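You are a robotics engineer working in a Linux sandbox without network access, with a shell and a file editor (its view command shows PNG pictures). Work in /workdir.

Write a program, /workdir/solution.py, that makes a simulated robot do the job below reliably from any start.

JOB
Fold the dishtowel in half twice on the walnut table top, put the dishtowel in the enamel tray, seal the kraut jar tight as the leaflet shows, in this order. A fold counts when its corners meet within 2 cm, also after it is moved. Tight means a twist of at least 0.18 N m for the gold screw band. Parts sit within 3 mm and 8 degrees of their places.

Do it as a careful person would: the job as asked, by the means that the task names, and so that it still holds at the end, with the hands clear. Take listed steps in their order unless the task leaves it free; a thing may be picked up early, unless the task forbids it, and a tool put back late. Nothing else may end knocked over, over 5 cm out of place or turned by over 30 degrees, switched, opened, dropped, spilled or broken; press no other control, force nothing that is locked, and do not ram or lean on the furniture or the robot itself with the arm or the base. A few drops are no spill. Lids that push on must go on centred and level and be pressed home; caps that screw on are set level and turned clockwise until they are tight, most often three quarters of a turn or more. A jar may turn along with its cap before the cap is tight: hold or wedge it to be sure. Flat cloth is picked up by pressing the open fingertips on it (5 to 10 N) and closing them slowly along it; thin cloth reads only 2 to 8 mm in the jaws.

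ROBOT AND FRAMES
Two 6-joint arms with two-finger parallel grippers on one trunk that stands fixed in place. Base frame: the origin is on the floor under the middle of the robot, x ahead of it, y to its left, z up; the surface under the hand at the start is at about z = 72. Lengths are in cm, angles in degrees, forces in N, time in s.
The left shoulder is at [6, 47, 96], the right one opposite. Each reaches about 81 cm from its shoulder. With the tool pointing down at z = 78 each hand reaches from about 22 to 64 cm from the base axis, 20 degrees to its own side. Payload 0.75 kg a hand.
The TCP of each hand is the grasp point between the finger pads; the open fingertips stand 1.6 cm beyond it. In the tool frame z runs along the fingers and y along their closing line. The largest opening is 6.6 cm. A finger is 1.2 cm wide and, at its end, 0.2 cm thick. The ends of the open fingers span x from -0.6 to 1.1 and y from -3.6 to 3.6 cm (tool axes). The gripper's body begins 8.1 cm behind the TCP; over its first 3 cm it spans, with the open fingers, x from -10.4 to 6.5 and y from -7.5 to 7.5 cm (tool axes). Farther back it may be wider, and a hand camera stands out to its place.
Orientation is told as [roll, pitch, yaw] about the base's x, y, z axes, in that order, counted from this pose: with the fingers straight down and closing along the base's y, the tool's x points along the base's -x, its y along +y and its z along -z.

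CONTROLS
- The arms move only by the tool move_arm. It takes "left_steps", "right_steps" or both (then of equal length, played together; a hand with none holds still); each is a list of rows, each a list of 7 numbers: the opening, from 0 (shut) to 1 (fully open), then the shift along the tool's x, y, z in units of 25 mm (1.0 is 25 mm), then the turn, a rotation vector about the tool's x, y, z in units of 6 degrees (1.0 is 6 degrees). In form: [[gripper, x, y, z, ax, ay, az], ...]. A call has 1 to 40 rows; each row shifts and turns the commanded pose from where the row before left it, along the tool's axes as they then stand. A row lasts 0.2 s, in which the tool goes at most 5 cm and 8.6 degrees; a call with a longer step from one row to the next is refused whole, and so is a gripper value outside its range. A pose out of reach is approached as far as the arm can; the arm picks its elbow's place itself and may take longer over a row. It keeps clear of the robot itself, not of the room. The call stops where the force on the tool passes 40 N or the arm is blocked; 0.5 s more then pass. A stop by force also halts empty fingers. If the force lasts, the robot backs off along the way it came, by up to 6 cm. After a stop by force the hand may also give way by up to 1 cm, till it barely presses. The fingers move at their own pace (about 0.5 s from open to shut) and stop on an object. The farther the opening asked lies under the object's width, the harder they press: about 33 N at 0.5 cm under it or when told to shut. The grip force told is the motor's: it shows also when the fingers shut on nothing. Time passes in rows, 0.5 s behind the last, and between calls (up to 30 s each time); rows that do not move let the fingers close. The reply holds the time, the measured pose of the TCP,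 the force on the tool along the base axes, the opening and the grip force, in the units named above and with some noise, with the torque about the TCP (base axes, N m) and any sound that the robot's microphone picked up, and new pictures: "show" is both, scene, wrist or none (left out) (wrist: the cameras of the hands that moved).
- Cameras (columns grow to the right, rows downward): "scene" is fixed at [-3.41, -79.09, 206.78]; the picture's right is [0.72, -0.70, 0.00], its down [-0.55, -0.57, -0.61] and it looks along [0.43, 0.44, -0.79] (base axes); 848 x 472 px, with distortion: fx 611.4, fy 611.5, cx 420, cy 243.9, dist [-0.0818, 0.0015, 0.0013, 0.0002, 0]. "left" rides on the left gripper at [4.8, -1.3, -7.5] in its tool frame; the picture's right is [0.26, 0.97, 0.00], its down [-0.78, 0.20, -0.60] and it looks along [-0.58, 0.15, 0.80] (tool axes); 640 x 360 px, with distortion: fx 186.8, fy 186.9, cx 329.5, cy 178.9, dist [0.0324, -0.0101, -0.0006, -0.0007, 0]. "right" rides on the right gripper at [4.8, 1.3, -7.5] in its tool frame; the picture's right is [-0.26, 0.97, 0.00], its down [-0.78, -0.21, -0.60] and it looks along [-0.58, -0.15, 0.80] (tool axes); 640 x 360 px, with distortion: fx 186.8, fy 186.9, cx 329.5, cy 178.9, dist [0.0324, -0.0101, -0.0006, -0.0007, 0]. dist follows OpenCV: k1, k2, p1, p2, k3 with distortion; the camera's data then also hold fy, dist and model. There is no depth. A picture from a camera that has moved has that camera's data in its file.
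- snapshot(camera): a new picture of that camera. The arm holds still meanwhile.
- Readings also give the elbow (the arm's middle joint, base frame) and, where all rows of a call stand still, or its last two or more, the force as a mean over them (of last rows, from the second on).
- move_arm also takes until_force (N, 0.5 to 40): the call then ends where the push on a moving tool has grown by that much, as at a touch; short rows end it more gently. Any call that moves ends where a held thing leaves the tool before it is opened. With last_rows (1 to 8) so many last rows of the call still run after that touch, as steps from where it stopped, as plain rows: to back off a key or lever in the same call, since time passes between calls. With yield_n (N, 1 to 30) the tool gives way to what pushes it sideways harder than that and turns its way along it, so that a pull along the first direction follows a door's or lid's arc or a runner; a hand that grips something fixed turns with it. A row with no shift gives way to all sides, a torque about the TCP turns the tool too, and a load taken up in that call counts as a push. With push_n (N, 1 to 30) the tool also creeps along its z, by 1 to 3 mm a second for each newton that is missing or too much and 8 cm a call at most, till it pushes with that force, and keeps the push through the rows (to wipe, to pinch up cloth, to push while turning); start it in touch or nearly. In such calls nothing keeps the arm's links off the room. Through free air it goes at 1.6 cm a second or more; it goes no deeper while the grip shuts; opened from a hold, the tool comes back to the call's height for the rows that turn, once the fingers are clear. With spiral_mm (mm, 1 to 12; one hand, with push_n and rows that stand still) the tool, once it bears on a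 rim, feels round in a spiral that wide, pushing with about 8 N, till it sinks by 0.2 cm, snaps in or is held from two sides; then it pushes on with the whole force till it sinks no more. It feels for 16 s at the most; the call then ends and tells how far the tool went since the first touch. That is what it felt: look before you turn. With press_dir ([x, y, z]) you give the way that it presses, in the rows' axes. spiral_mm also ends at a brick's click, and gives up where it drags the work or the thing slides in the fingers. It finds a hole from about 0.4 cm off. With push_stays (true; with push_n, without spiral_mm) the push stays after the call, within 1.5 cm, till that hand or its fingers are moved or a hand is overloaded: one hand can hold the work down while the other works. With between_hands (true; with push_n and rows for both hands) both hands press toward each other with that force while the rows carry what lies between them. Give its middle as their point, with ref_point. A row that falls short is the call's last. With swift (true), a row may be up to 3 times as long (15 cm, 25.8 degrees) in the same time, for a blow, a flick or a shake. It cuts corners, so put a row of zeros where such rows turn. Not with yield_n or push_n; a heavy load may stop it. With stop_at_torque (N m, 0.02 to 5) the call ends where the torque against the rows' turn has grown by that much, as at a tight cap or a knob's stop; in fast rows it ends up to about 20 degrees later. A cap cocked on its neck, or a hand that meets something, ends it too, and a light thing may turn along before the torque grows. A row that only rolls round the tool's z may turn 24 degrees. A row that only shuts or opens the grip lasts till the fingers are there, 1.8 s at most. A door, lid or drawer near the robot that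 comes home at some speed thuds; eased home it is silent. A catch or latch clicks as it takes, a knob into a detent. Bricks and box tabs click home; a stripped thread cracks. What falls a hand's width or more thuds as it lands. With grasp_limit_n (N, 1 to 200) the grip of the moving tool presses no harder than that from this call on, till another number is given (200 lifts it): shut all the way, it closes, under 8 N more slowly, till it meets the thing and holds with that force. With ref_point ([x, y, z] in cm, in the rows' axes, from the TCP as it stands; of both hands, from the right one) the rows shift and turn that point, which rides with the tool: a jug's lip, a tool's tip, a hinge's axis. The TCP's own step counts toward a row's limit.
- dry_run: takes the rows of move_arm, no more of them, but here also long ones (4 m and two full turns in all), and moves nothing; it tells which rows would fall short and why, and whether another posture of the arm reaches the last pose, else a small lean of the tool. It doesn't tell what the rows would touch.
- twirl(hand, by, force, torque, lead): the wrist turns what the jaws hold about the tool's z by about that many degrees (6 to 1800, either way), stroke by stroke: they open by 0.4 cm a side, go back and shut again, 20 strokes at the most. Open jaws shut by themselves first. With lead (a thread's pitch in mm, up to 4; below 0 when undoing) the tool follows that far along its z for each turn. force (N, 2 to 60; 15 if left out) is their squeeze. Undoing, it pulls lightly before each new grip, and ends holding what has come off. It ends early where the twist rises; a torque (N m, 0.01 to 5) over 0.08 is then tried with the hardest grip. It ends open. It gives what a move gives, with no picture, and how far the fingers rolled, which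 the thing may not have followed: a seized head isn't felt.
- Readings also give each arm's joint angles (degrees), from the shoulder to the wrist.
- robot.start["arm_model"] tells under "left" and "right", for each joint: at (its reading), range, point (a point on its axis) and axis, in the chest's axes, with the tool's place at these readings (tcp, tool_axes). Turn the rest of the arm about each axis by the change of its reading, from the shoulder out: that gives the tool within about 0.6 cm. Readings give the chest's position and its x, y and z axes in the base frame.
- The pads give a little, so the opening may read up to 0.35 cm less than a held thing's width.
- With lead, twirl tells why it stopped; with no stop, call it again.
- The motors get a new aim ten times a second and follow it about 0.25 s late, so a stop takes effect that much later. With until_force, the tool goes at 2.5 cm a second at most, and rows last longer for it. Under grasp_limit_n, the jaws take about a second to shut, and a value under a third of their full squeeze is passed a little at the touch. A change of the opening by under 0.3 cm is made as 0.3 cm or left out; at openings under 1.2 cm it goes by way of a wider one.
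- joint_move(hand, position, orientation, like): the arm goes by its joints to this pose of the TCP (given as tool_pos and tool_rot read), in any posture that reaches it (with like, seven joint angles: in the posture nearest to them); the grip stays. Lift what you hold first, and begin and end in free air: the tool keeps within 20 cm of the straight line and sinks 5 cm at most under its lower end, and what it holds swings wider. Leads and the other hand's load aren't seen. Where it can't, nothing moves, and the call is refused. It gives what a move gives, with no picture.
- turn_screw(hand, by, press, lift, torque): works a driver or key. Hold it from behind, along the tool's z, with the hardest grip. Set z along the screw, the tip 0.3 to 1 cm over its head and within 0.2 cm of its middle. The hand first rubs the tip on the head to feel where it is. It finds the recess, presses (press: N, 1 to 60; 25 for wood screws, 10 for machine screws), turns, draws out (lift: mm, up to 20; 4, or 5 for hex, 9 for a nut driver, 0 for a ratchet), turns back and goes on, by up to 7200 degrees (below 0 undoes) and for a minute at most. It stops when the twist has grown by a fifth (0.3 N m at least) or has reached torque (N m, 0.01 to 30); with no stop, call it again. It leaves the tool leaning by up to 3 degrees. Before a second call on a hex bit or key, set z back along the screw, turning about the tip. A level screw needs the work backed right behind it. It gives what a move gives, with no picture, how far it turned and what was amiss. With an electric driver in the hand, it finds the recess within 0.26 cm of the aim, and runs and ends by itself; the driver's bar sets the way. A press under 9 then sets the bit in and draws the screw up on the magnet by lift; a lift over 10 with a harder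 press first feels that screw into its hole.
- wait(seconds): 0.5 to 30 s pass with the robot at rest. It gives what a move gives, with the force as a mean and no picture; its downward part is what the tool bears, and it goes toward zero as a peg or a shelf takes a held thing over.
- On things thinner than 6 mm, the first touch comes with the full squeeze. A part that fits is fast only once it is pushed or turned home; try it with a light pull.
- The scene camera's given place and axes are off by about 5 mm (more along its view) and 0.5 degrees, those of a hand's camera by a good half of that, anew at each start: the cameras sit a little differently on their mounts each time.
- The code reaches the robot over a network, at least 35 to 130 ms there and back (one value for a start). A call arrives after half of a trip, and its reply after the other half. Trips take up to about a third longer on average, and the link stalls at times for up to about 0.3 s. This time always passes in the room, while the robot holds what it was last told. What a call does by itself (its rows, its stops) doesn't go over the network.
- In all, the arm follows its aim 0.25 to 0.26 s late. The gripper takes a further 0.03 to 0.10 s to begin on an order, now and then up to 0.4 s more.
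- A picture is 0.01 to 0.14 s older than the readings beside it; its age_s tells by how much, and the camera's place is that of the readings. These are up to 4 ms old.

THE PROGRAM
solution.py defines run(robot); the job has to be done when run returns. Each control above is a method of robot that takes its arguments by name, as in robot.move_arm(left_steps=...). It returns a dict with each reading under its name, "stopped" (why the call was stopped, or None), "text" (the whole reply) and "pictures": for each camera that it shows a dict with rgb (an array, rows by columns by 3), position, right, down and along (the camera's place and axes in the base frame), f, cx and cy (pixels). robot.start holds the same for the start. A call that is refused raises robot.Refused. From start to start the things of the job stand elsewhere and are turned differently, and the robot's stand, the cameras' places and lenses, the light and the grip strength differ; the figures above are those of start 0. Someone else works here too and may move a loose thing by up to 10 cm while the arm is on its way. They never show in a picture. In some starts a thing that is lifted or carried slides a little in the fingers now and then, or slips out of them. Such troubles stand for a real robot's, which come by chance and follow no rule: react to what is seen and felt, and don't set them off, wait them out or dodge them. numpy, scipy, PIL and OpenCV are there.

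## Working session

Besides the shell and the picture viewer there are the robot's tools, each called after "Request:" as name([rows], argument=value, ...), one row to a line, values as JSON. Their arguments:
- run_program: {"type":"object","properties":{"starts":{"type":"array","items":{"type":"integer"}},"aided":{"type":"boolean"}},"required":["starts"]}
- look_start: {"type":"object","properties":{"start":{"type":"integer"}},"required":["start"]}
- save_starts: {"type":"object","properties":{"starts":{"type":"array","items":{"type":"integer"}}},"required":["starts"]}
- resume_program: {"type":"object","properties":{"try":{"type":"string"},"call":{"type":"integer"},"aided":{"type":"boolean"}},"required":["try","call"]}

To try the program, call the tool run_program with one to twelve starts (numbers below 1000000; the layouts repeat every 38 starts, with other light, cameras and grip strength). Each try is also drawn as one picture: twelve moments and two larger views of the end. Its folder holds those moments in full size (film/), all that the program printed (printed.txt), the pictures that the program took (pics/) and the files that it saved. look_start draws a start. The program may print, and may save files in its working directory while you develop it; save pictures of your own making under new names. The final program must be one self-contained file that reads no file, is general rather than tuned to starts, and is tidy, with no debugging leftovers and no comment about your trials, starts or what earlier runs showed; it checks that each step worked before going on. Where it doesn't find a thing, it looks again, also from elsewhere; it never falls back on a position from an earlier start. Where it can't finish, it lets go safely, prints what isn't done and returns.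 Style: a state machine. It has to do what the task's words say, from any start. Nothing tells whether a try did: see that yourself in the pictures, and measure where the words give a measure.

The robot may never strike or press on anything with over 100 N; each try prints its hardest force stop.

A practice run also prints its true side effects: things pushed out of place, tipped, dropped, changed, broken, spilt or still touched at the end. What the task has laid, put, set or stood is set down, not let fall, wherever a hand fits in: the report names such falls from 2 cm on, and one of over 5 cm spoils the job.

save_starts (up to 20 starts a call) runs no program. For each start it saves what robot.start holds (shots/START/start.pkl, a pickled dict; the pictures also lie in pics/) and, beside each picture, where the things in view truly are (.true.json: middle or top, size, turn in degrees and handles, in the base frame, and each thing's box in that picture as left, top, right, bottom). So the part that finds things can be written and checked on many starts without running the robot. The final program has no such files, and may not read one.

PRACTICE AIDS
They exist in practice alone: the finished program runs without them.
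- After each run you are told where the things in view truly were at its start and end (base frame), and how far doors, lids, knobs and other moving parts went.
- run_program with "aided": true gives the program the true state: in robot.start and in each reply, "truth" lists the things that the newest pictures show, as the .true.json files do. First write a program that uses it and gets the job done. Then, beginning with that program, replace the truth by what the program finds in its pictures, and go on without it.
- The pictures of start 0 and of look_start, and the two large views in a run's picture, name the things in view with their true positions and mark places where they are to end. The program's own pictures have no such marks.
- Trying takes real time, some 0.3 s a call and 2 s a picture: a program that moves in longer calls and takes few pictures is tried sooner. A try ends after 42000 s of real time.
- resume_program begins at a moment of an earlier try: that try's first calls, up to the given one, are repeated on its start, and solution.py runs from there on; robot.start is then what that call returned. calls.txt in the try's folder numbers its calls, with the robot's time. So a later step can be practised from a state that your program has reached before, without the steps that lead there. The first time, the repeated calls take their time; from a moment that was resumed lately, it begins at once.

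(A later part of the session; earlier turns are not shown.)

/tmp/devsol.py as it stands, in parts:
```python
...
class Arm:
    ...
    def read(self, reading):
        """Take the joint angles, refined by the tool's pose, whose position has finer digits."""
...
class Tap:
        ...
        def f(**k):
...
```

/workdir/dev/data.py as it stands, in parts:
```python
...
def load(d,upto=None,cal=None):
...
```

Request:
run_program(starts=[38,40,41,42,43,45,46,47,48,52,53,54])

```text
start 38: the program ran to its end; ended at 812 s after 436 calls; force stops 2, the hardest at 42 N; side effects: none; picture: runs/053_start38/film.png
truly, at the start (base frame, cm): dishtowel middle [50.9, -5.1, 72.1], its own corners [[35.7, 15.8, 72.1], [35.7, -24.4, 72.1], [65.5, -25.4, 72.1], [65.4, 14.9, 72.1]], 100% lying open; walnut table top top [64.0, -3.0, 72.0], turned -90.0 degrees; enamel tray top [62.4, -41.7, 72.4], turned -114.0 degrees; kraut jar middle [67.7, 20.4, 77.7], turned 87.0 degrees; stoneware pickle weight middle [48.4, 36.5, 73.0], turned -60.0 degrees; orange jar gasket middle [68.4, 36.6, 74.4], turned -96.0 degrees; white airlock lid middle [50.7, 22.9, 73.0], turned -70.0 degrees; black rubber bung middle [50.1, 29.0, 72.9], turned 98.0 degrees; clear airlock chamber middle [40.1, 34.4, 74.5], turned 155.0 degrees; green airlock bell middle [57.9, 23.4, 73.5], turned -62.0 degrees; gold screw band middle [53.5, 51.2, 72.9], turned 62.0 degrees; red airlock cap middle [41.9, 31.6, 72.8], turned -80.0 degrees; airlock parts board middle [62.5, 37.3, 73.5], turned -96.0 degrees
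truly, at the end (base frame, cm): dishtowel middle [61.8, -41.3, 72.8], its own corners [[49.6, -38.6, 72.5], [50.4, -39.5, 72.8], [50.3, -39.3, 72.9], [50.5, -39.9, 72.5]], 28% lying open; walnut table top top [64.0, -3.0, 72.0], turned -90.0 degrees; enamel tray top [62.4, -41.7, 72.4], turned -114.0 degrees; kraut jar middle [40.6, 13.0, 77.7], turned -23.0 degrees; white airlock lid middle [40.6, 12.9, 84.1], turned 178.0 degrees; black rubber bung middle [40.6, 12.9, 85.0], turned 76.0 degrees; clear airlock chamber middle [40.6, 12.9, 86.8], turned -168.0 degrees; gold screw band middle [40.6, 13.0, 83.3], turned -159.0 degrees; red airlock cap middle [40.6, 12.9, 89.5], turned -86.0 degrees; airlock parts board middle [62.5, 37.3, 73.5], turned -96.0 degrees; enamel tray middle [62.4, -41.7, 73.2], turned -114.0 degrees
The job is done.

start 40: the program ran to its end; ended at 860 s after 423 calls; force stops 2, the hardest at 44 N; side effects: none; picture: runs/053_start40/film.png
truly, at the start (base frame, cm): dishtowel middle [43.9, -9.4, 72.1], its own corners [[29.8, 12.3, 72.1], [27.8, -27.9, 72.1], [57.4, -30.4, 72.1], [59.4, 9.8, 72.1]], 100% lying open; walnut table top top [59.0, -8.0, 72.0], turned -90.0 degrees; enamel tray top [50.6, -46.5, 72.4], turned -73.0 degrees; kraut jar middle [61.9, 19.6, 77.7], turned -152.0 degrees; stoneware pickle weight middle [36.6, 20.6, 73.0], turned -141.0 degrees; orange jar gasket middle [62.2, 35.0, 74.4], turned -114.0 degrees; white airlock lid middle [34.6, 28.0, 73.0], turned 180.0 degrees; black rubber bung middle [44.6, 16.0, 72.9], turned -178.0 degrees; clear airlock chamber middle [61.9, 41.8, 74.5], turned 108.0 degrees; green airlock bell middle [39.9, 37.5, 73.5], turned 55.0 degrees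; gold screw band middle [45.7, 24.5, 72.9], turned -113.0 degrees; red airlock cap middle [29.9, 17.8, 72.8], turned -28.0 degrees; airlock parts board middle [56.7, 37.5, 73.5], turned -114.0 degrees
truly, at the end (base frame, cm): dishtowel middle [46.9, -48.2, 72.8], its own corners [[36.8, -41.5, 72.7], [37.1, -41.7, 72.8], [37.3, -41.6, 73.0], [37.6, -41.7, 72.5]], 27% lying open; walnut table top top [59.0, -8.0, 72.0], turned -90.0 degrees; enamel tray top [50.6, -46.5, 72.4], turned -73.0 degrees; kraut jar middle [30.7, 4.9, 77.7], turned 115.0 degrees; white airlock lid middle [30.8, 4.9, 84.1], turned 60.0 degrees; clear airlock chamber middle [30.8, 4.9, 86.8], turned 62.0 degrees; gold screw band middle [30.7, 4.9, 83.3], turned 71.0 degrees; red airlock cap middle [30.8, 4.9, 89.5], turned -13.0 degrees; enamel tray middle [50.6, -46.5, 73.2], turned -73.0 degrees; airlock parts board middle [56.7, 37.5, 73.5], turned -114.0 degrees
pinch_towel: an end of the towel has turned up
The job is done.

start 41: the program ran to its end; ended at 861 s after 453 calls; force stops 2, the hardest at 53 N; side effects: none; picture: runs/053_start41/film.png
truly, at the start (base frame, cm): dishtowel middle [45.9, -0.1, 72.1], its own corners [[30.7, 20.8, 72.1], [30.7, -19.4, 72.1], [60.5, -20.4, 72.1], [60.4, 19.9, 72.1]], 100% lying open; walnut table top top [59.0, 2.0, 72.0], turned -90.0 degrees; enamel tray top [50.7, -34.0, 72.4], turned -96.0 degrees; kraut jar middle [51.0, 30.5, 77.7], turned 166.0 degrees; stoneware pickle weight middle [61.9, 26.5, 73.0], turned 3.0 degrees; orange jar gasket middle [57.7, 45.5, 74.4], turned -96.0 degrees; white airlock lid middle [37.8, 30.6, 73.0], turned 128.0 degrees; black rubber bung middle [65.6,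 43.7, 72.9], turned 84.0 degrees; clear airlock chamber middle [51.9, 51.9, 74.5], turned 129.0 degrees; green airlock bell middle [69.7, 31.0, 73.5], turned -70.0 degrees; gold screw band middle [33.9, 46.8, 72.9], turned -153.0 degrees; red airlock cap middle [29.0, 31.0, 72.8], turned -39.0 degrees; airlock parts board middle [51.7, 46.2, 73.5], turned -96.0 degrees; kraut jar leaflet middle [77.6, 4.2, 85.3], turned -92.0 degrees
truly, at the end (base frame, cm): dishtowel middle [47.4, -33.3, 72.8], its own corners [[42.1, -22.5, 72.6], [42.1, -23.0, 72.8], [42.1, -23.2, 73.0], [41.8, -23.4, 72.5]], 27% lying open; walnut table top top [59.0, 2.0, 72.0], turned -90.0 degrees; enamel tray top [50.7, -34.0, 72.4], turned -96.0 degrees; kraut jar middle [41.1, 16.1, 77.7], turned 67.0 degrees; white airlock lid middle [41.0, 16.1, 84.1], turned 18.0 degrees; clear airlock chamber middle [41.0, 16.1, 86.8], turned 98.0 degrees; gold screw band middle [41.1, 16.1, 83.3], turned -4.0 degrees; red airlock cap middle [41.0, 16.1, 89.5], turned -35.0 degrees; enamel tray middle [50.7, -34.0, 73.2], turned -96.0 degrees; airlock parts board middle [51.7, 46.2, 73.5], turned -96.0 degrees
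finish: the bung does not sit right
The job is done.

start 42: the program ran to its end; ended at 805 s after 425 calls; force stops 2, the hardest at 40 N; side effects: none; picture: runs/053_start42/film.png
truly, at the start (base frame, cm): dishtowel middle [45.9, -0.1, 72.1], its own corners [[30.7, 20.8, 72.1], [30.7, -19.4, 72.1], [60.5, -20.4, 72.1], [60.4, 19.9, 72.1]], 100% lying open; walnut table top top [59.0, 2.0, 72.0], turned -90.0 degrees; enamel tray top [53.2, -38.2, 72.4], turned -89.0 degrees; kraut jar middle [56.6, 25.5, 77.7], turned -81.0 degrees; stoneware pickle weight middle [52.5, 33.8, 73.0], turned -3.0 degrees; orange jar gasket middle [54.8, 43.5, 74.4], turned -103.0 degrees; white airlock lid middle [45.5, 31.3, 73.0], turned -146.0 degrees; black rubber bung middle [62.1, 48.4, 72.9], turned -80.0 degrees; clear airlock chamber middle [25.9, 31.7, 74.5], turned 35.0 degrees; green airlock bell middle [66.7, 26.1, 73.5], turned 24.0 degrees; gold screw band middle [35.3, 25.6, 72.9], turned -27.0 degrees; red airlock cap middle [34.6, 40.8, 72.8], turned 49.0 degrees; airlock parts board middle [49.0, 44.8, 73.5], turned -103.0 degrees
truly, at the end (base frame, cm): dishtowel middle [47.7, -38.9, 72.9], its own corners [[42.2, -27.9, 72.6], [42.0, -28.7, 72.9], [42.3, -28.6, 73.0], [42.0, -29.3, 72.5]], 27% lying open; walnut table top top [59.0, 2.0, 72.0], turned -90.0 degrees; enamel tray top [53.2, -38.2, 72.4], turned -89.0 degrees; kraut jar middle [39.7, 11.7, 77.7], turned 168.0 degrees; white airlock lid middle [39.7, 11.8, 84.1], turned 84.0 degrees; clear airlock chamber middle [39.7, 11.8, 86.8], turned 29.0 degrees; gold screw band middle [39.7, 11.7, 83.3], turned 151.0 degrees; red airlock cap middle [39.7, 11.8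, 89.5], turned 22.0 degrees; enamel tray middle [53.2, -38.2, 73.2], turned -89.0 degrees; airlock parts board middle [49.0, 44.8, 73.5], turned -103.0 degrees
The job is done.

start 43: the program ran to its end; ended at 957 s after 496 calls; force stops 1, the hardest at 40 N; side effects: none; picture: runs/053_start43/film.png
truly, at the start (base frame, cm): dishtowel middle [44.2, -0.2, 72.1], its own corners [[28.0, 20.0, 72.1], [29.8, -20.1, 72.1], [59.5, -19.9, 72.1], [57.7, 20.3, 72.1]], 100% lying open; walnut table top top [59.0, 2.0, 72.0], turned -90.0 degrees; enamel tray top [56.0, -38.0, 72.4], turned -95.0 degrees; kraut jar middle [52.9, 32.9, 77.7], turned -90.0 degrees; stoneware pickle weight middle [45.3, 54.7, 73.0], turned -55.0 degrees; orange jar gasket middle [56.5, 43.0, 74.4], turned -90.0 degrees; white airlock lid middle [66.6, 47.4, 73.0], turned -114.0 degrees; black rubber bung middle [51.9, 49.0, 72.9], turned -23.0 degrees; clear airlock chamber middle [37.5, 26.6, 74.5], turned 41.0 degrees; green airlock bell middle [72.1, 30.7, 73.5], turned 37.0 degrees; gold screw band middle [28.6, 36.0, 72.9], turned 167.0 degrees; red airlock cap middle [40.9, 24.5, 72.8], turned 122.0 degrees; airlock parts board middle [50.5, 43.0, 73.5], turned -90.0 degrees
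truly, at the end (base frame, cm): dishtowel middle [50.8, -38.4, 72.9], its own corners [[46.3, -26.8, 72.6], [46.3, -27.4, 72.8], [46.4, -27.4, 73.0], [46.1, -28.3, 72.5]], 27% lying open; walnut table top top [59.0, 2.0, 72.0], turned -90.0 degrees; enamel tray top [56.0, -38.0, 72.4], turned -95.0 degrees; kraut jar middle [39.4, 10.7, 77.7], turned 171.0 degrees; white airlock lid middle [39.4, 10.7, 84.1], turned 107.0 degrees; clear airlock chamber middle [39.4, 10.7, 86.8], turned -126.0 degrees; gold screw band middle [39.4, 10.7, 83.3], turned -8.0 degrees; red airlock cap middle [39.4, 10.7, 89.5], turned 115.0 degrees; airlock parts board middle [50.5, 43.0, 73.5], turned -90.0 degrees; enamel tray middle [56.0, -38.0, 73.2], turned -95.0 degrees
insert: the band does not go in
The job is done.

start 45: the program ran to its end; ended at 863 s after 435 calls; force stops 2, the hardest at 53 N; side effects: none; picture: runs/053_start45/film.png
truly, at the start (base frame, cm): dishtowel middle [43.4, 0.2, 72.1], its own corners [[28.6, 21.4, 72.1], [27.9, -18.8, 72.1], [57.6, -20.3, 72.1], [58.2, 19.9, 72.1]], 100% lying open; walnut table top top [59.0, 2.0, 72.0], turned -90.0 degrees; enamel tray top [50.2, -39.2, 72.4], turned -117.0 degrees; kraut jar middle [49.3, 30.0, 77.7], turned -2.0 degrees; stoneware pickle weight middle [69.2, 40.3, 73.0], turned -7.0 degrees; orange jar gasket middle [56.3, 45.1, 74.4], turned -78.0 degrees; white airlock lid middle [38.8, 27.2, 73.0], turned -108.0 degrees; black rubber bung middle [53.3, 35.7, 73.1], turned 38.0 degrees; clear airlock chamber middle [31.0, 42.7, 74.5], turned 58.0 degrees; green airlock bell middle [27.3, 33.3, 73.5], turned 139.0 degrees; gold screw band middle [28.1, 26.1, 72.9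], turned -152.0 degrees; red airlock cap middle [67.7, 29.9, 72.8], turned 64.0 degrees; airlock parts board middle [50.5, 43.9, 73.5], turned -78.0 degrees
truly, at the end (base frame, cm): dishtowel middle [49.5, -37.5, 73.2], its own corners [[38.2, -34.1, 72.5], [38.6, -34.7, 73.0], [38.7, -34.2, 73.1], [38.7, -35.3, 72.6]], 25% lying open; walnut table top top [59.0, 2.0, 72.0], turned -90.0 degrees; enamel tray top [50.2, -39.2, 72.4], turned -117.0 degrees; kraut jar middle [41.7, 13.4, 77.7], turned -104.0 degrees; white airlock lid middle [41.7, 13.4, 84.1], turned 108.0 degrees; clear airlock chamber middle [41.6, 13.5, 86.8], turned 41.0 degrees; gold screw band middle [41.7, 13.4, 83.3], turned 42.0 degrees; red airlock cap middle [41.6, 13.5, 89.5], turned -67.0 degrees; enamel tray middle [50.2, -39.2, 73.2], turned -117.0 degrees; airlock parts board middle [50.5, 43.9, 73.5], turned -78.0 degrees
The job is done.

start 46: the program ran to its end; ended at 782 s after 421 calls; force stops 4, the hardest at 45 N; side effects: none; picture: runs/053_start46/film.png
truly, at the start (base frame, cm): dishtowel middle [49.4, -11.0, 72.1], its own corners [[34.2, 10.0, 72.1], [34.1, -30.2, 72.1], [63.8, -31.3, 72.1], [63.8, 8.9, 72.1]], 100% lying open; walnut table top top [59.0, -8.0, 72.0], turned -90.0 degrees; enamel tray top [54.5, -47.2, 72.4], turned -83.0 degrees; kraut jar middle [61.6, 20.4, 77.7], turned -163.0 degrees; stoneware pickle weight middle [46.2, 12.3, 73.0], turned 179.0 degrees; orange jar gasket middle [55.8, 32.6, 74.4], turned -105.0 degrees; white airlock lid middle [42.7, 21.4, 73.0], turned 8.0 degrees; black rubber bung middle [63.4, 37.8, 72.9], turned -95.0 degrees; clear airlock chamber middle [50.7, 22.5, 74.5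], turned -55.0 degrees; green airlock bell middle [37.1, 28.4, 73.5], turned 4.0 degrees; gold screw band middle [31.1, 16.8, 72.9], turned 168.0 degrees; red airlock cap middle [28.7, 33.8, 72.8], turned 116.0 degrees; airlock parts board middle [50.0, 34.1, 73.5], turned -105.0 degrees
truly, at the end (base frame, cm): dishtowel middle [49.9, -47.4, 72.8], its own corners [[42.3, -38.1, 72.6], [42.0, -38.6, 72.9], [42.3, -38.5, 73.0], [42.5, -39.1, 72.5]], 27% lying open; walnut table top top [59.0, -8.0, 72.0], turned -90.0 degrees; enamel tray top [54.5, -47.2, 72.4], turned -83.0 degrees; kraut jar middle [30.1, 3.4, 77.7], turned 101.0 degrees; white airlock lid middle [30.1, 3.3, 84.1], turned -102.0 degrees; clear airlock chamber middle [30.1, 3.4, 86.8], turned -80.0 degrees; gold screw band middle [30.1, 3.4, 83.3], turned 2.0 degrees; red airlock cap middle [30.1, 3.4, 89.5], turned 95.0 degrees; airlock parts board middle [50.0, 34.1, 73.5], turned -105.0 degrees; enamel tray middle [54.5, -47.2, 73.2], turned -83.0 degrees
place_jar: a move was cut short: stopped in row 4 (left hand): the force on the tool passed its limit at 40 N (the readings are from after the stop); the commanded pose is now the measured one
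The job is done.

start 47: the program ran to its end; ended at 891 s after 463 calls; force stops 3, the hardest at 44 N; side effects: none; picture: runs/053_start47/film.png
truly, at the start (base frame, cm): dishtowel middle [45.9, -0.1, 72.1], its own corners [[30.7, 20.8, 72.1], [30.8, -19.4, 72.1], [60.5, -20.4, 72.1], [60.4, 19.9, 72.1]], 100% lying open; walnut table top top [59.0, 2.0, 72.0], turned -90.0 degrees; enamel tray top [53.8, -38.8, 72.4], turned -70.0 degrees; kraut jar middle [59.4, 25.6, 77.7], turned -103.0 degrees; stoneware pickle weight middle [53.4, 55.0, 73.0], turned -55.0 degrees; orange jar gasket middle [56.8, 43.1, 74.4], turned -89.0 degrees; white airlock lid middle [68.7, 42.5, 73.0], turned -16.0 degrees; black rubber bung middle [36.9, 18.0, 73.1], turned 137.0 degrees; clear airlock chamber middle [40.0, 31.8, 74.5], turned -79.0 degrees; green airlock bell middle [33.8, 31.8, 73.5], turned 50.0 degrees; gold screw band middle [35.6, 49.8, 72.9], turned -10.0 degrees; red airlock cap middle [48.3, 28.5, 72.8], turned 48.0 degrees; airlock parts board middle [50.8, 43.1, 73.5], turned -89.0 degrees
truly, at the end (base frame, cm): dishtowel middle [51.1, -39.3, 72.8], its own corners [[41.6, -32.0, 72.7], [42.0, -32.1, 72.8], [42.0, -32.1, 73.0], [42.0, -32.6, 72.5]], 27% lying open; walnut table top top [59.0, 2.0, 72.0], turned -90.0 degrees; enamel tray top [53.8, -38.8, 72.4], turned -70.0 degrees; kraut jar middle [42.9, 14.9, 77.7], turned 161.0 degrees; white airlock lid middle [42.9, 14.9, 84.1], turned 66.0 degrees; clear airlock chamber middle [42.9, 14.9, 86.8], turned -84.0 degrees; gold screw band middle [42.9, 14.9, 83.3], turned 162.0 degrees; red airlock cap middle [42.9, 14.9, 89.5], turned 47.0 degrees; enamel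 tray middle [53.8, -38.8, 73.2], turned -70.0 degrees; airlock parts board middle [50.8, 43.1, 73.5], turned -89.0 degrees
finish: the lid is not on the jar
fetch: the lid is not to be found
insert: the band does not go in
The job is done.

start 48: the program ran to its end; ended at 777 s after 398 calls; force stops 1, the hardest at 42 N; side effects: none; picture: runs/053_start48/film.png
truly, at the start (base frame, cm): dishtowel middle [45.9, -10.1, 72.1], its own corners [[30.7, 10.8, 72.1], [30.7, -29.4, 72.1], [60.5, -30.4, 72.1], [60.4, 9.9, 72.1]], 100% lying open; walnut table top top [59.0, -8.0, 72.0], turned -90.0 degrees; enamel tray top [50.4, -49.0, 72.4], turned -66.0 degrees; kraut jar middle [44.1, 16.7, 77.7], turned -30.0 degrees; stoneware pickle weight middle [53.8, 22.5, 73.0], turned 139.0 degrees; orange jar gasket middle [59.9, 33.3, 74.4], turned -89.0 degrees; white airlock lid middle [26.7, 32.0, 73.0], turned 91.0 degrees; black rubber bung middle [58.6, 40.2, 72.9], turned 90.0 degrees; clear airlock chamber middle [39.6, 26.2, 74.5], turned -128.0 degrees; green airlock bell middle [62.0, 44.8, 73.5], turned 84.0 degrees; gold screw band middle [31.3, 17.8, 72.9], turned 173.0 degrees; red airlock cap middle [35.8, 36.4, 72.8], turned -174.0 degrees; airlock parts board middle [53.9, 33.2, 73.5], turned -89.0 degrees
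truly, at the end (base frame, cm): dishtowel middle [49.5, -49.5, 72.8], its own corners [[39.7, -42.3, 72.6], [39.7, -42.8, 72.9], [39.8, -42.8, 73.0], [40.4, -43.5, 72.5]], 27% lying open; walnut table top top [59.0, -8.0, 72.0], turned -90.0 degrees; enamel tray top [50.4, -49.0, 72.4], turned -66.0 degrees; kraut jar middle [31.0, 3.6, 77.7], turned -129.0 degrees; white airlock lid middle [31.0, 3.6, 84.1], turned -24.0 degrees; clear airlock chamber middle [30.9, 3.6, 86.8], turned -150.0 degrees; gold screw band middle [31.0, 3.6, 83.3], turned 2.0 degrees; red airlock cap middle [30.9, 3.6, 89.5], turned 154.0 degrees; airlock parts board middle [53.9, 33.2, 73.5], turned -89.0 degrees; enamel tray middle [50.4, -49.0, 73.2], turned -66.0 degrees
The job is done.

start 52: the program ran to its end; ended at 896 s after 472 calls; force stops 2, the hardest at 49 N; side effects: none; picture: runs/053_start52/film.png
truly, at the start (base frame, cm): dishtowel middle [47.4, -1.5, 72.1], its own corners [[32.1, 19.4, 72.1], [32.1, -20.8, 72.1], [61.8, -21.8, 72.1], [61.8, 18.4, 72.1]], 100% lying open; walnut table top top [59.0, 2.0, 72.0], turned -90.0 degrees; enamel tray top [54.0, -38.2, 72.4], turned -117.0 degrees; kraut jar middle [50.1, 29.1, 77.7], turned -71.0 degrees; stoneware pickle weight middle [67.7, 33.8, 73.0], turned -110.0 degrees; orange jar gasket middle [56.5, 43.0, 74.4], turned -90.0 degrees; white airlock lid middle [60.8, 32.5, 73.0], turned 98.0 degrees; black rubber bung middle [62.9, 40.4, 72.9], turned -159.0 degrees; clear airlock chamber middle [26.3, 29.6, 74.5], turned 118.0 degrees; green airlock bell middle [36.7, 33.7, 73.5], turned 156.0 degrees; gold screw band middle [55.5, 55.7, 72.9], turned -122.0 degrees; red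 airlock cap middle [37.7, 24.5, 72.8], turned -49.0 degrees; airlock parts board middle [50.5, 43.0, 73.5], turned -90.0 degrees
truly, at the end (base frame, cm): dishtowel middle [54.8, -38.8, 73.0], its own corners [[42.8, -37.0, 72.6], [43.2, -37.1, 72.8], [43.2, -36.9, 72.9], [43.9, -37.8, 72.5]], 26% lying open; walnut table top top [59.0, 2.0, 72.0], turned -90.0 degrees; enamel tray top [54.0, -38.2, 72.4], turned -117.0 degrees; kraut jar middle [39.9, 11.7, 77.7], turned -175.0 degrees; white airlock lid middle [39.9, 11.7, 84.1], turned -34.0 degrees; clear airlock chamber middle [39.9, 11.7, 86.8], turned 121.0 degrees; gold screw band middle [39.9, 11.7, 83.3], turned 14.0 degrees; red airlock cap middle [39.9, 11.7, 89.5], turned -60.0 degrees; airlock parts board middle [50.4, 43.0, 73.5], turned -90.0 degrees; enamel tray middle [54.0, -38.2, 73.2], turned -117.0 degrees
insert: the chamber has caught on a rim
The job is done.

start 53: the program ran to its end; ended at 810 s after 420 calls; force stops 2, the hardest at 42 N; side effects: none; picture: runs/053_start53/film.png
truly, at the start (base frame, cm): dishtowel middle [51.0, -10.1, 72.1], its own corners [[35.7, 10.8, 72.1], [35.8, -29.4, 72.1], [65.5, -30.4, 72.1], [65.4, 9.9, 72.1]], 100% lying open; walnut table top top [64.0, -8.0, 72.0], turned -90.0 degrees; enamel tray top [50.8, -44.6, 72.4], turned -82.0 degrees; kraut jar middle [58.4, 14.9, 77.7], turned -96.0 degrees; stoneware pickle weight middle [68.3, 18.3, 73.0], turned -1.0 degrees; orange jar gasket middle [65.4, 30.7, 74.4], turned -113.0 degrees; white airlock lid middle [47.4, 13.7, 73.0], turned -90.0 degrees; black rubber bung middle [42.7, 19.4, 72.9], turned -32.0 degrees; clear airlock chamber middle [44.5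, 40.5, 74.5], turned -42.0 degrees; green airlock bell middle [42.4, 41.9, 73.5], turned -42.0 degrees; gold screw band middle [33.1, 17.5, 72.9], turned -79.0 degrees; red airlock cap middle [40.0, 28.9, 72.8], turned -58.0 degrees; airlock parts board middle [59.9, 33.1, 73.5], turned -113.0 degrees
truly, at the end (base frame, cm): dishtowel middle [47.4, -44.7, 72.8], its own corners [[39.0, -35.7, 72.6], [38.5, -36.7, 72.9], [38.6, -36.7, 73.0], [39.2, -37.1, 72.5]], 27% lying open; walnut table top top [64.0, -8.0, 72.0], turned -90.0 degrees; enamel tray top [50.8, -44.6, 72.4], turned -82.0 degrees; kraut jar middle [35.9, 4.6, 77.7], turned 151.0 degrees; white airlock lid middle [35.9, 4.6, 84.1], turned 153.0 degrees; clear airlock chamber middle [35.9, 4.7, 86.8], turned -174.0 degrees; gold screw band middle [35.9, 4.6, 83.3], turned 101.0 degrees; red airlock cap middle [35.9, 4.7, 89.5], turned -75.0 degrees; enamel tray middle [50.8, -44.6, 73.2], turned -82.0 degrees; airlock parts board middle [59.9, 33.1, 73.5], turned -113.0 degrees
The job is done.

start 54: the program ran to its end; ended at 531 s after 204 calls; force stops 0; side effects: none; picture: runs/053_start54/film.png
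truly, at the start (base frame, cm): dishtowel middle [48.6, -1.4, 72.1], its own corners [[33.5, 19.6, 72.1], [33.3, -20.6, 72.1], [63.0, -21.8, 72.1], [63.2, 18.4, 72.1]], 100% lying open; walnut table top top [59.0, 2.0, 72.0], turned -90.0 degrees; enamel tray top [54.6, -38.8, 72.4], turned -118.0 degrees; kraut jar middle [54.8, 28.0, 77.7], turned -73.0 degrees; stoneware pickle weight middle [74.6, 43.8, 73.0], turned -116.0 degrees; orange jar gasket middle [56.0, 46.6, 74.4], turned -85.0 degrees; white airlock lid middle [41.5, 28.5, 73.0], turned -85.0 degrees; black rubber bung middle [46.1, 35.2, 72.9], turned 38.0 degrees; clear airlock chamber middle [27.8, 33.4, 74.5], turned -16.0 degrees; green airlock bell middle [38.4, 38.4, 73.5], turned -69.0 degrees; gold screw band middle [31.5, 25.1, 72.9], turned 18.0 degrees; red airlock cap middle [32.8, 40.6, 72.8], turned 152.0 degrees; airlock parts board middle [50.0, 46.1, 73.5], turned -85.0 degrees
truly, at the end (base frame, cm): dishtowel middle [43.9, -2.3, 72.5], its own corners [[29.4, 16.8, 72.1], [35.9, -22.7, 72.1], [55.5, -21.4, 72.1], [53.5, 18.5, 72.1]], 81% lying open; walnut table top top [59.0, 2.0, 72.0], turned -90.0 degrees; enamel tray top [54.6, -38.8, 72.4], turned -118.0 degrees; kraut jar middle [54.8, 28.0, 77.7], turned -73.0 degrees; stoneware pickle weight middle [74.6, 43.8, 73.0], turned -116.0 degrees; orange jar gasket middle [56.0, 46.6, 74.4], turned -85.0 degrees; white airlock lid middle [41.5, 28.5, 73.0], turned -85.0 degrees; black rubber bung middle [46.1, 35.2, 72.9], turned 38.0 degrees; clear airlock chamber middle [27.8, 33.4, 74.5], turned -16.0 degrees; green airlock bell middle [38.4, 38.4, 73.5], turned -69.0 degrees; gold screw band middle [31.5, 25.1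, 72.9], turned 18.0 degrees; red airlock cap middle [32.8, 40.6, 72.8], turned 152.0 degrees; enamel tray middle [54.6, -38.8, 73.2], turned -118.0 degrees; airlock parts board middle [50.0, 46.1, 73.5], turned -85.0 degrees; kraut jar leaflet middle [79.0, 5.8, 85.3], turned -97.0 degrees
pinch_towel: the fingers have gathered the towel unevenly
pinch_towel: the fingers have gathered the towel unevenly
pinch_towel: the fingers have gathered the towel unevenly
pinch_towel: the fingers have gathered the towel unevenly
reach_towel: the towel is not where it was
reach_towel: the towel is not where it was
pinch_towel: the fingers have gathered the towel unevenly
pinch_towel: the fingers have gathered the towel unevenly
Not done: fold the dishtowel once; fold it a second time; lay it in the tray; seal the jar
```

```bash
cd /workdir; ls runs/053_start54 runs/053_start54/pics | head -30; cat runs/053_start54/calls.txt | cut -c1-110 | sed -n 25,90p; cat dev/rs.py
```

```text
runs/053_start54:
calls.txt
film
film.png
pics
printed.txt
solution.py

runs/053_start54/pics:
000_left.json
000_left.png
000_right.json
000_right.png
000_scene.json
000_scene.png
001_left.json
001_left.png
001_right.json
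001_right.png
002_left.json
002_left.png
002_right.json
002_right.png
003_left.json
003_left.png
003_right.json
003_right.png
005_left.json
005_left.png
005_right.json
25 110.2 s move_arm
26 112.2 s move_arm
27 113.3 s move_arm
28 115.5 s move_arm
29 123.1 s move_arm
30 125.1 s move_arm
31 125.1 s snapshot
32 125.2 s snapshot
33 126.6 s move_arm
34 128.6 s move_arm
35 129.9 s move_arm
36 131.7 s move_arm
37 134.4 s move_arm
38 137.0 s move_arm
39 141.6 s move_arm
40 144.2 s move_arm
41 146.8 s move_arm
42 151.4 s move_arm
43 152.6 s move_arm
44 154.5 s move_arm
45 155.6 s move_arm
46 157.5 s move_arm
47 159.9 s move_arm
48 162.1 s move_arm
49 164.9 s move_arm
50 167.3 s move_arm
51 169.5 s move_arm
52 172.3 s move_arm
53 178.2 s move_arm
54 180.8 s move_arm
55 182.8 s move_arm
56 184.0 s move_arm
57 186.2 s move_arm
58 193.9 s move_arm
59 196.1 s move_arm
60 196.1 s snapshot
61 196.2 s snapshot
62 197.6 s move_arm
63 199.4 s move_arm
64 200.7 s move_arm
65 202.5 s move_arm
66 205.1 s move_arm
67 207.7 s move_arm
68 212.3 s move_arm
69 215.0 s move_arm
70 217.6 s move_arm
71 222.2 s move_arm
72 223.3 s move_arm
73 224.9 s move_arm
74 226.1 s move_arm
75 227.8 s move_arm
76 230.2 s move_arm
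77 232.4 s move_arm
78 235.2 s move_arm
79 237.6 s move_arm
80 239.8 s move_arm
81 242.6 s move_arm
82 248.5 s move_arm
83 251.1 s move_arm
84 253.1 s move_arm
85 254.2 s move_arm
86 255.4 s move_arm
87 257.6 s move_arm
88 264.8 s move_arm
89 266.7 s move_arm
90 266.8 s snapshot
# rs.py COLS WIDTH run_start:pic:side ...  raw picture sheet -> v/a.png
import sys,cv2,numpy as np
cols,w=int(sys.argv[1]),int(sys.argv[2]); ims=[]
for a in sys.argv[3:]:
    d,c,side=a.split(':'); side={'l':'left','r':'right','s':'scene'}[side]
    im=cv2.imread(f'/workdir/runs/{d.replace("_","_start")}/pics/{int(c):03d}_{side}.png')
    im=cv2.resize(im,(w,w*360//640),interpolation=cv2.INTER_AREA); cv2.putText(im,a,(4,14),0,.5,(0,255,255),1); ims.append(im)
while len(ims)%cols: ims.append(ims[0]*0)
cv2.imwrite('/workdir/v/a.png',np.vstack([np.hstack(ims[i:i+cols]) for i in range(0,len(ims),cols)]))
```

View /workdir/runs/053_start54/film.png

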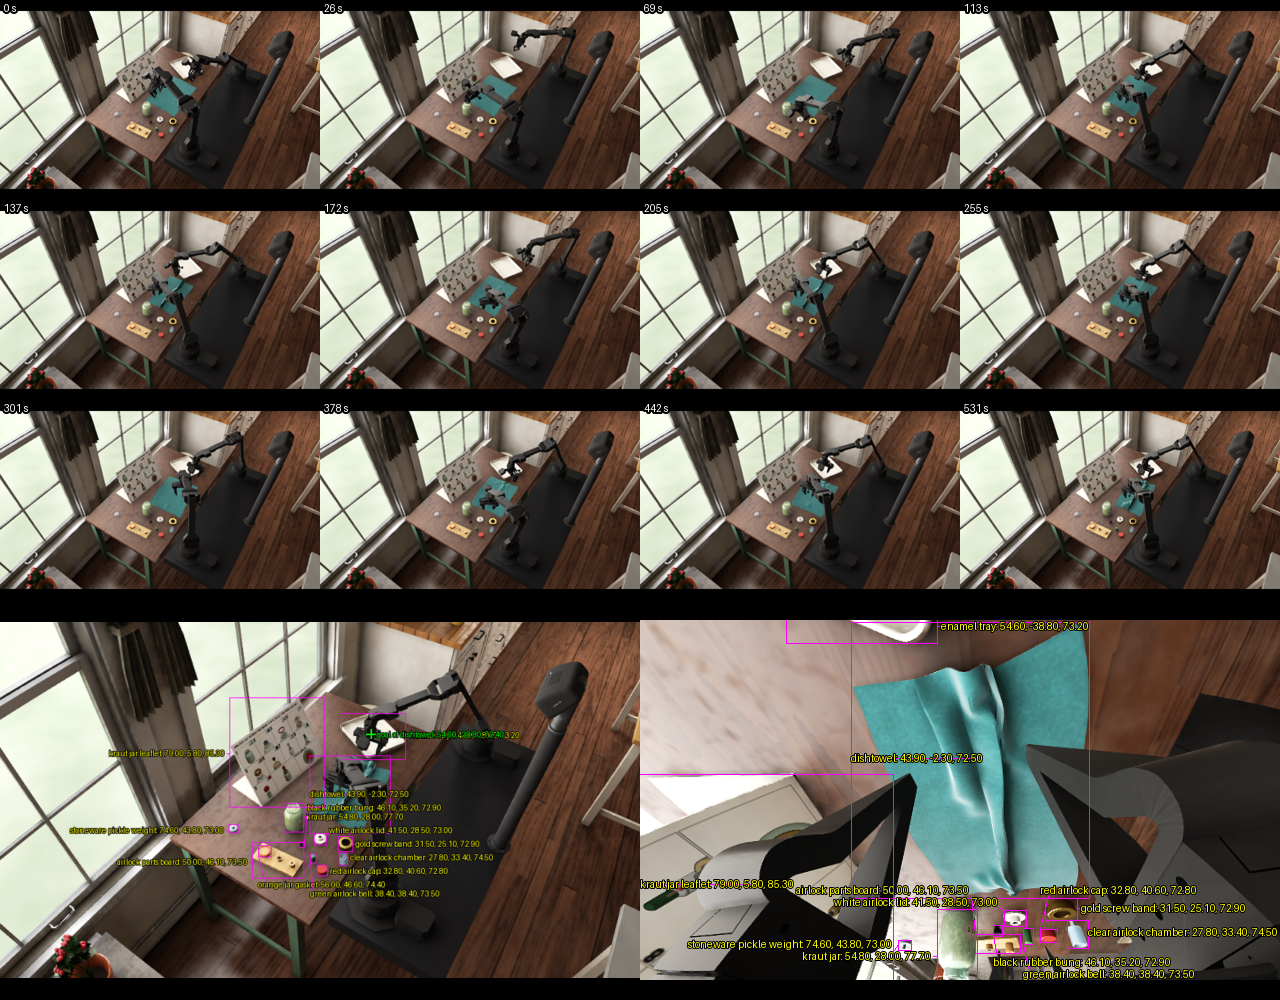

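```bash
cd /workdir; cat > dev/end.py <<'E'
import cv2,glob,json,numpy as np,re
S=[38,40,41,42,43,45,46,47,48,52,53]
ims=[]
for s in S:
    im=cv2.imread(f'runs/053_start{s}/film.png'); fs=sorted(glob.glob(f'runs/053_start{s}/film/*')); 
    a=cv2.imread(fs[-1]); h,w=a.shape[:2]; a=a[int(.12*h):int(.8*h),int(.22*w):int(.75*w)]; a=cv2.resize(a,(426,304),interpolation=cv2.INTER_CUBIC); cv2.putText(a,str(s),(4,18),0,.7,(0,255,255),2); ims.append(a)
ims.append(ims[0]*0); cv2.imwrite('v/b.png',np.vstack([np.hstack(ims[i:i+3]) for i in range(0,12,3)]))
print(fs[-2:],open(sorted(glob.glob('runs/053_start38/pics/*right.json'))[-1]).read()[:400])
for s in S: print(s,' '.join(re.sub(r'.*/(\d+)_(.).*',r'\1\2',f) for f in sorted(glob.glob(f'runs/053_start{s}/pics/*.png'))[-22:]))
E
python3 dev/end.py
```

```text
['runs/053_start53/film/10_681s.png', 'runs/053_start53/film/11_810s.png'] {"position": [35.04, -10.4, 92.2], "right": [-0.9351, 0.2491, 0.2519], "down": [0.2427, -0.0674, 0.9678], "along": [0.258, 0.9662, 0.0025], "f": 186.8, "cx": 329.5, "cy": 178.9, "fy": 186.9, "dist": [0.0324, -0.0101, -0.0006, -0.0007, 0], "model": "radial", "age_s": 0.036}
38 399r 401l 402l 403l 412l 415l 416r 429l 431l 433r 435l 437l 438l 446l 449l 450r 462l 465l 467r 474l 476l 478r
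40 393r 395l 396l 397l 402l 405l 406r 418l 420l 422r 424l 425l 426l 432l 436l 437r 448l 450l 452r 461l 464l 466r
41 419l 427l 428l 429l 434l 437l 439r 452l 454l 456r 458l 459l 460l 464l 468l 469r 482l 484l 486r 492l 495l 497r
42 388r 390l 391l 392l 401l 404l 405r 419l 421l 423r 425l 426l 427l 435l 438l 439r 451l 453l 455r 463l 465l 467r
43 457l 465l 466l 467l 473l 477l 478r 491l 493l 495r 497l 498l 499l 509l 512l 513r 525l 527l 529r 538l 540l 542r
45 403r 405l 406l 407l 413l 416l 417r 430l 432l 434r 437l 438l 439l 447l 450l 451r 461l 463l 465r 474l 476l 478r
46 387r 389l 390l 392l 398l 401l 402r 415l 418l 420r 422l 423l 424l 430l 433l 434r 447l 449l 451r 459l 461l 463r
47 437r 439l 440l 441l 447l 450l 451r 464l 466l 468r 470l 471l 472l 479l 482l 483r 492l 494l 496r 504l 507l 509r
48 368r 370l 371l 372l 377l 381l 382r 395l 397l 399r 401l 402l 403l 408l 411l 412r 425l 427l 430r 436l 438l 440r
52 443l 444l 445l 446l 451l 455l 456r 469l 471l 473r 475l 476l 477l 483l 486l 487r 499l 501l 503r 513l 515l 517r
53 392r 394l 395l 396l 402l 406l 407r 418l 420l 422r 424l 425l 426l 433l 436l 437r 449l 451l 453r 460l 462l 464r
```

View /workdir/v/b.png

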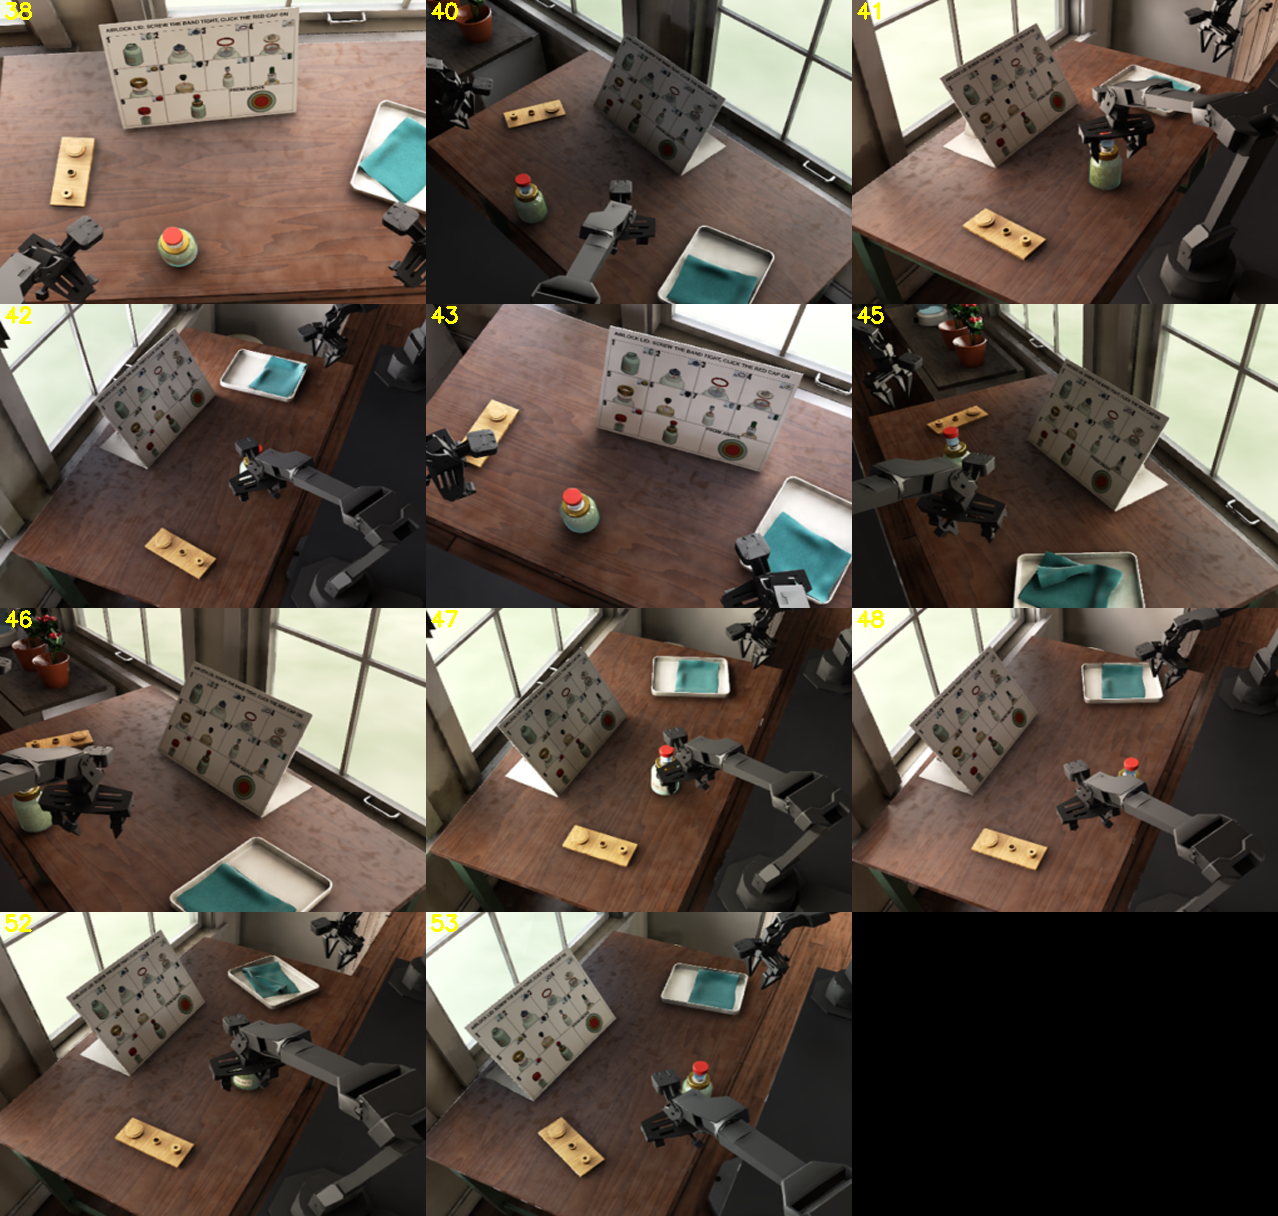

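```bash
cd /workdir; cat > dev/end2.py <<'E'
import cv2,glob,json,numpy as np,re
J={38:(40.6,13),40:(30.7,4.9),41:(41.1,16.1),42:(39.7,11.7),43:(39.4,10.7),45:(41.7,13.4),46:(30.1,3.4),47:(42.9,14.9),48:(31,3.6),52:(39.9,11.7),53:(35.9,4.6)}
def crop(f,p,r,size=142):
    c=json.load(open(f[:-3]+'json')); d=np.array(p)-c['position']; z=d@c['along']; u=c['cx']+c['f']*d@c['right']/z if 0 else c['cx']+c['f']*(d@c['right'])/z; v=c['cy']+c['f']*(d@c['down'])/z
    k=size/(2*r*c['f']/z); return cv2.warpAffine(cv2.imread(f),np.array([[k,0,size/2-k*u],[0,k,size/2-k*v]]),(size,size),flags=cv2.INTER_CUBIC)
rows=[]
for s,(x,y) in J.items():
    L=sorted(glob.glob(f'runs/053_start{s}/pics/*left.png')); R=sorted(glob.glob(f'runs/053_start{s}/pics/*right.png'))
    C=[json.load(open(f[:-3]+'json')) for f in L]
    near=[np.hypot(c['position'][0]-x,c['position'][1]-y)<7 and c['along'][2]<-.6 for c in C]; num=[int(f.split('/')[-1][:3]) for f in L]
    pairs=[L[i] for i in range(len(L)-1) if near[i] and near[i+1] and 0<num[i+1]-num[i]<=3 and np.dot(C[i]['right'],C[i+1]['right'])<-.8]
    ims=[crop(f,(x,y,83.5+.5*i),5.5,106) for i,f in enumerate((pairs[1:5]+pairs[-4:-1]))]
    ims+=[ims[0]*0]*(7-len(ims))+[crop(f,(x,y,86),6,106) for f in (R[-6],R[-4],R[-1])]
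    r=np.hstack(ims); cv2.putText(r,str(s),(2,14),0,.5,(0,255,255),2); rows.append(r)
cv2.imwrite('v/b.png',np.vstack(rows))
ims=[]
for s in (45,52):
    im=cv2.imread(f'runs/053_start{s}/film.png'); ims.append(im[-385:])
cv2.imwrite('v/c.png',np.vstack(ims))
E
python3 dev/end2.py; for s in 45 52; do ls runs/053_start$s/pics/*right.png | sed 's/.*\///;s/_right.png//' | head -32 | tail -18 | tr '\n' ' '; echo; done
```

```text
018 035 044 050 058 070 074 087 146 182 198 215 230 245 314 330 338 354 
018 035 045 051 059 072 076 089 148 179 195 209 225 243 309 327 365 379 
```

View /workdir/v/b.png

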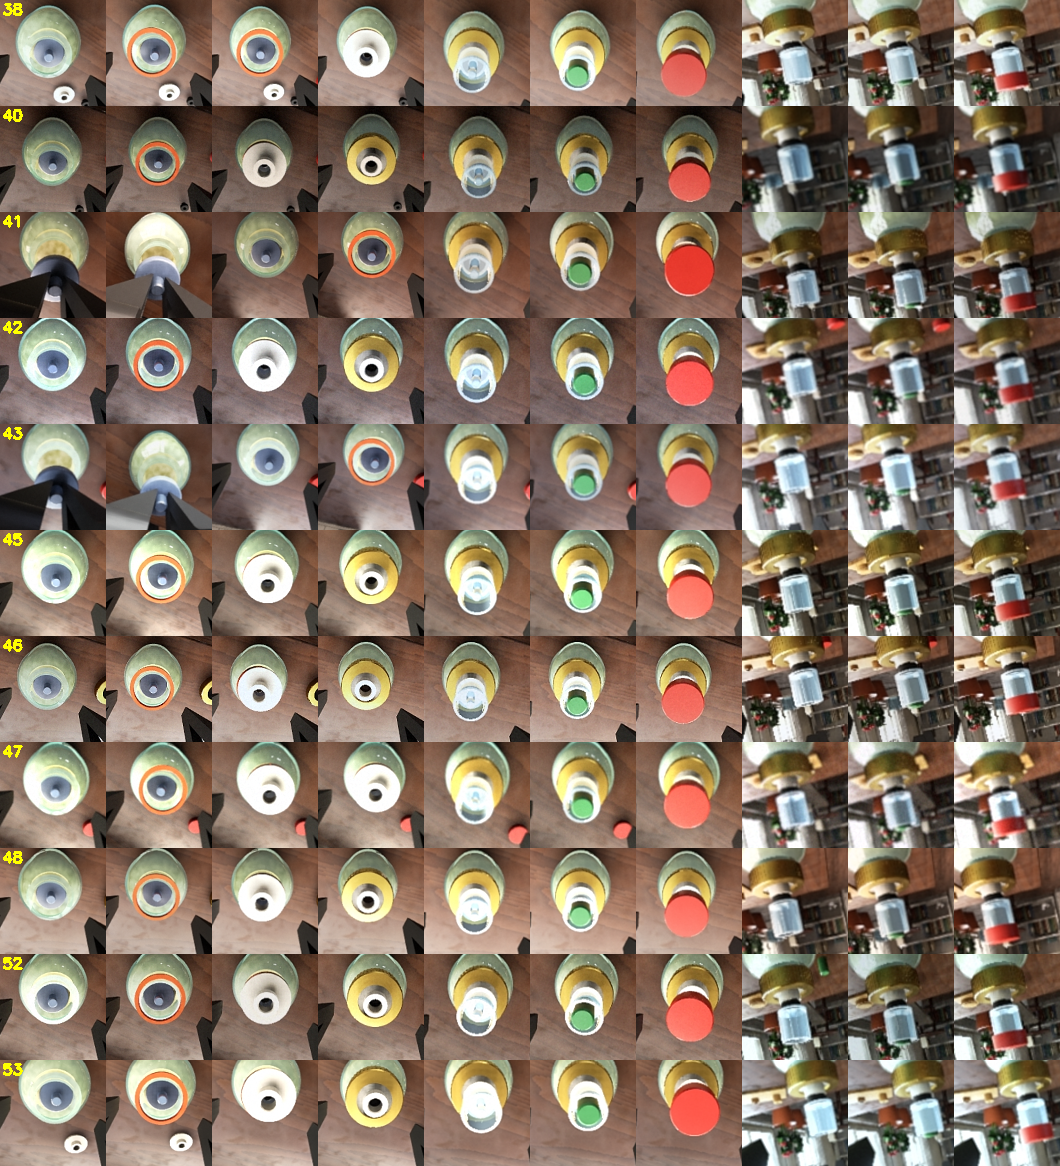

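View /workdir/v/c.png

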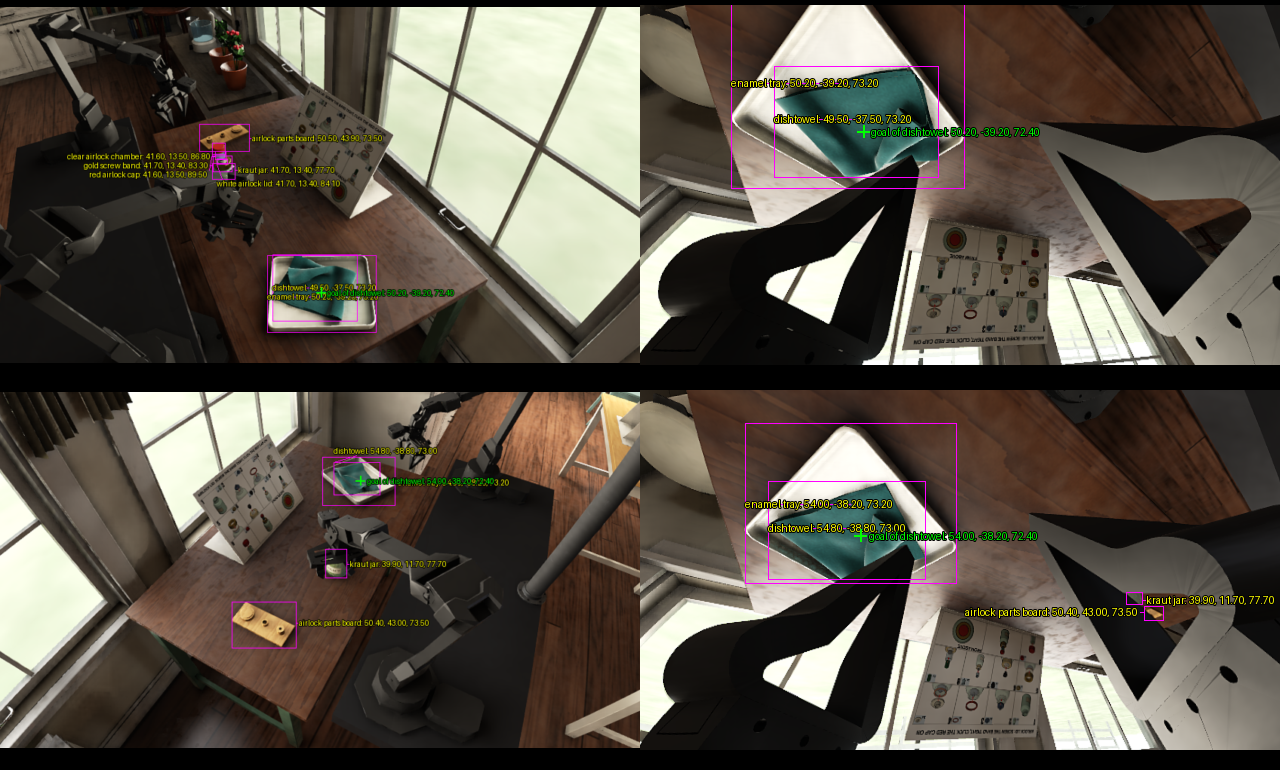

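```bash
cd /workdir; python3 - <<'E'
import cv2,numpy as np
ims=[]
for s,ns in ((45,(70,74,87)),(52,(72,76,89))):
    for n in ns:
        im=cv2.imread(f'runs/053_start{s}/pics/{n:03d}_right.png')[0:250,170:470]; im=cv2.resize(im,(426,355),interpolation=cv2.INTER_CUBIC); im=(255*(im/255)**.7).astype(np.uint8); cv2.putText(im,f'{s}:{n}',(4,18),0,.6,(0,255,255),2); ims.append(im)
cv2.imwrite('v/a.png',np.vstack([np.hstack(ims[:3]),np.hstack(ims[3:])]))
E
```

```text
(no output)
```

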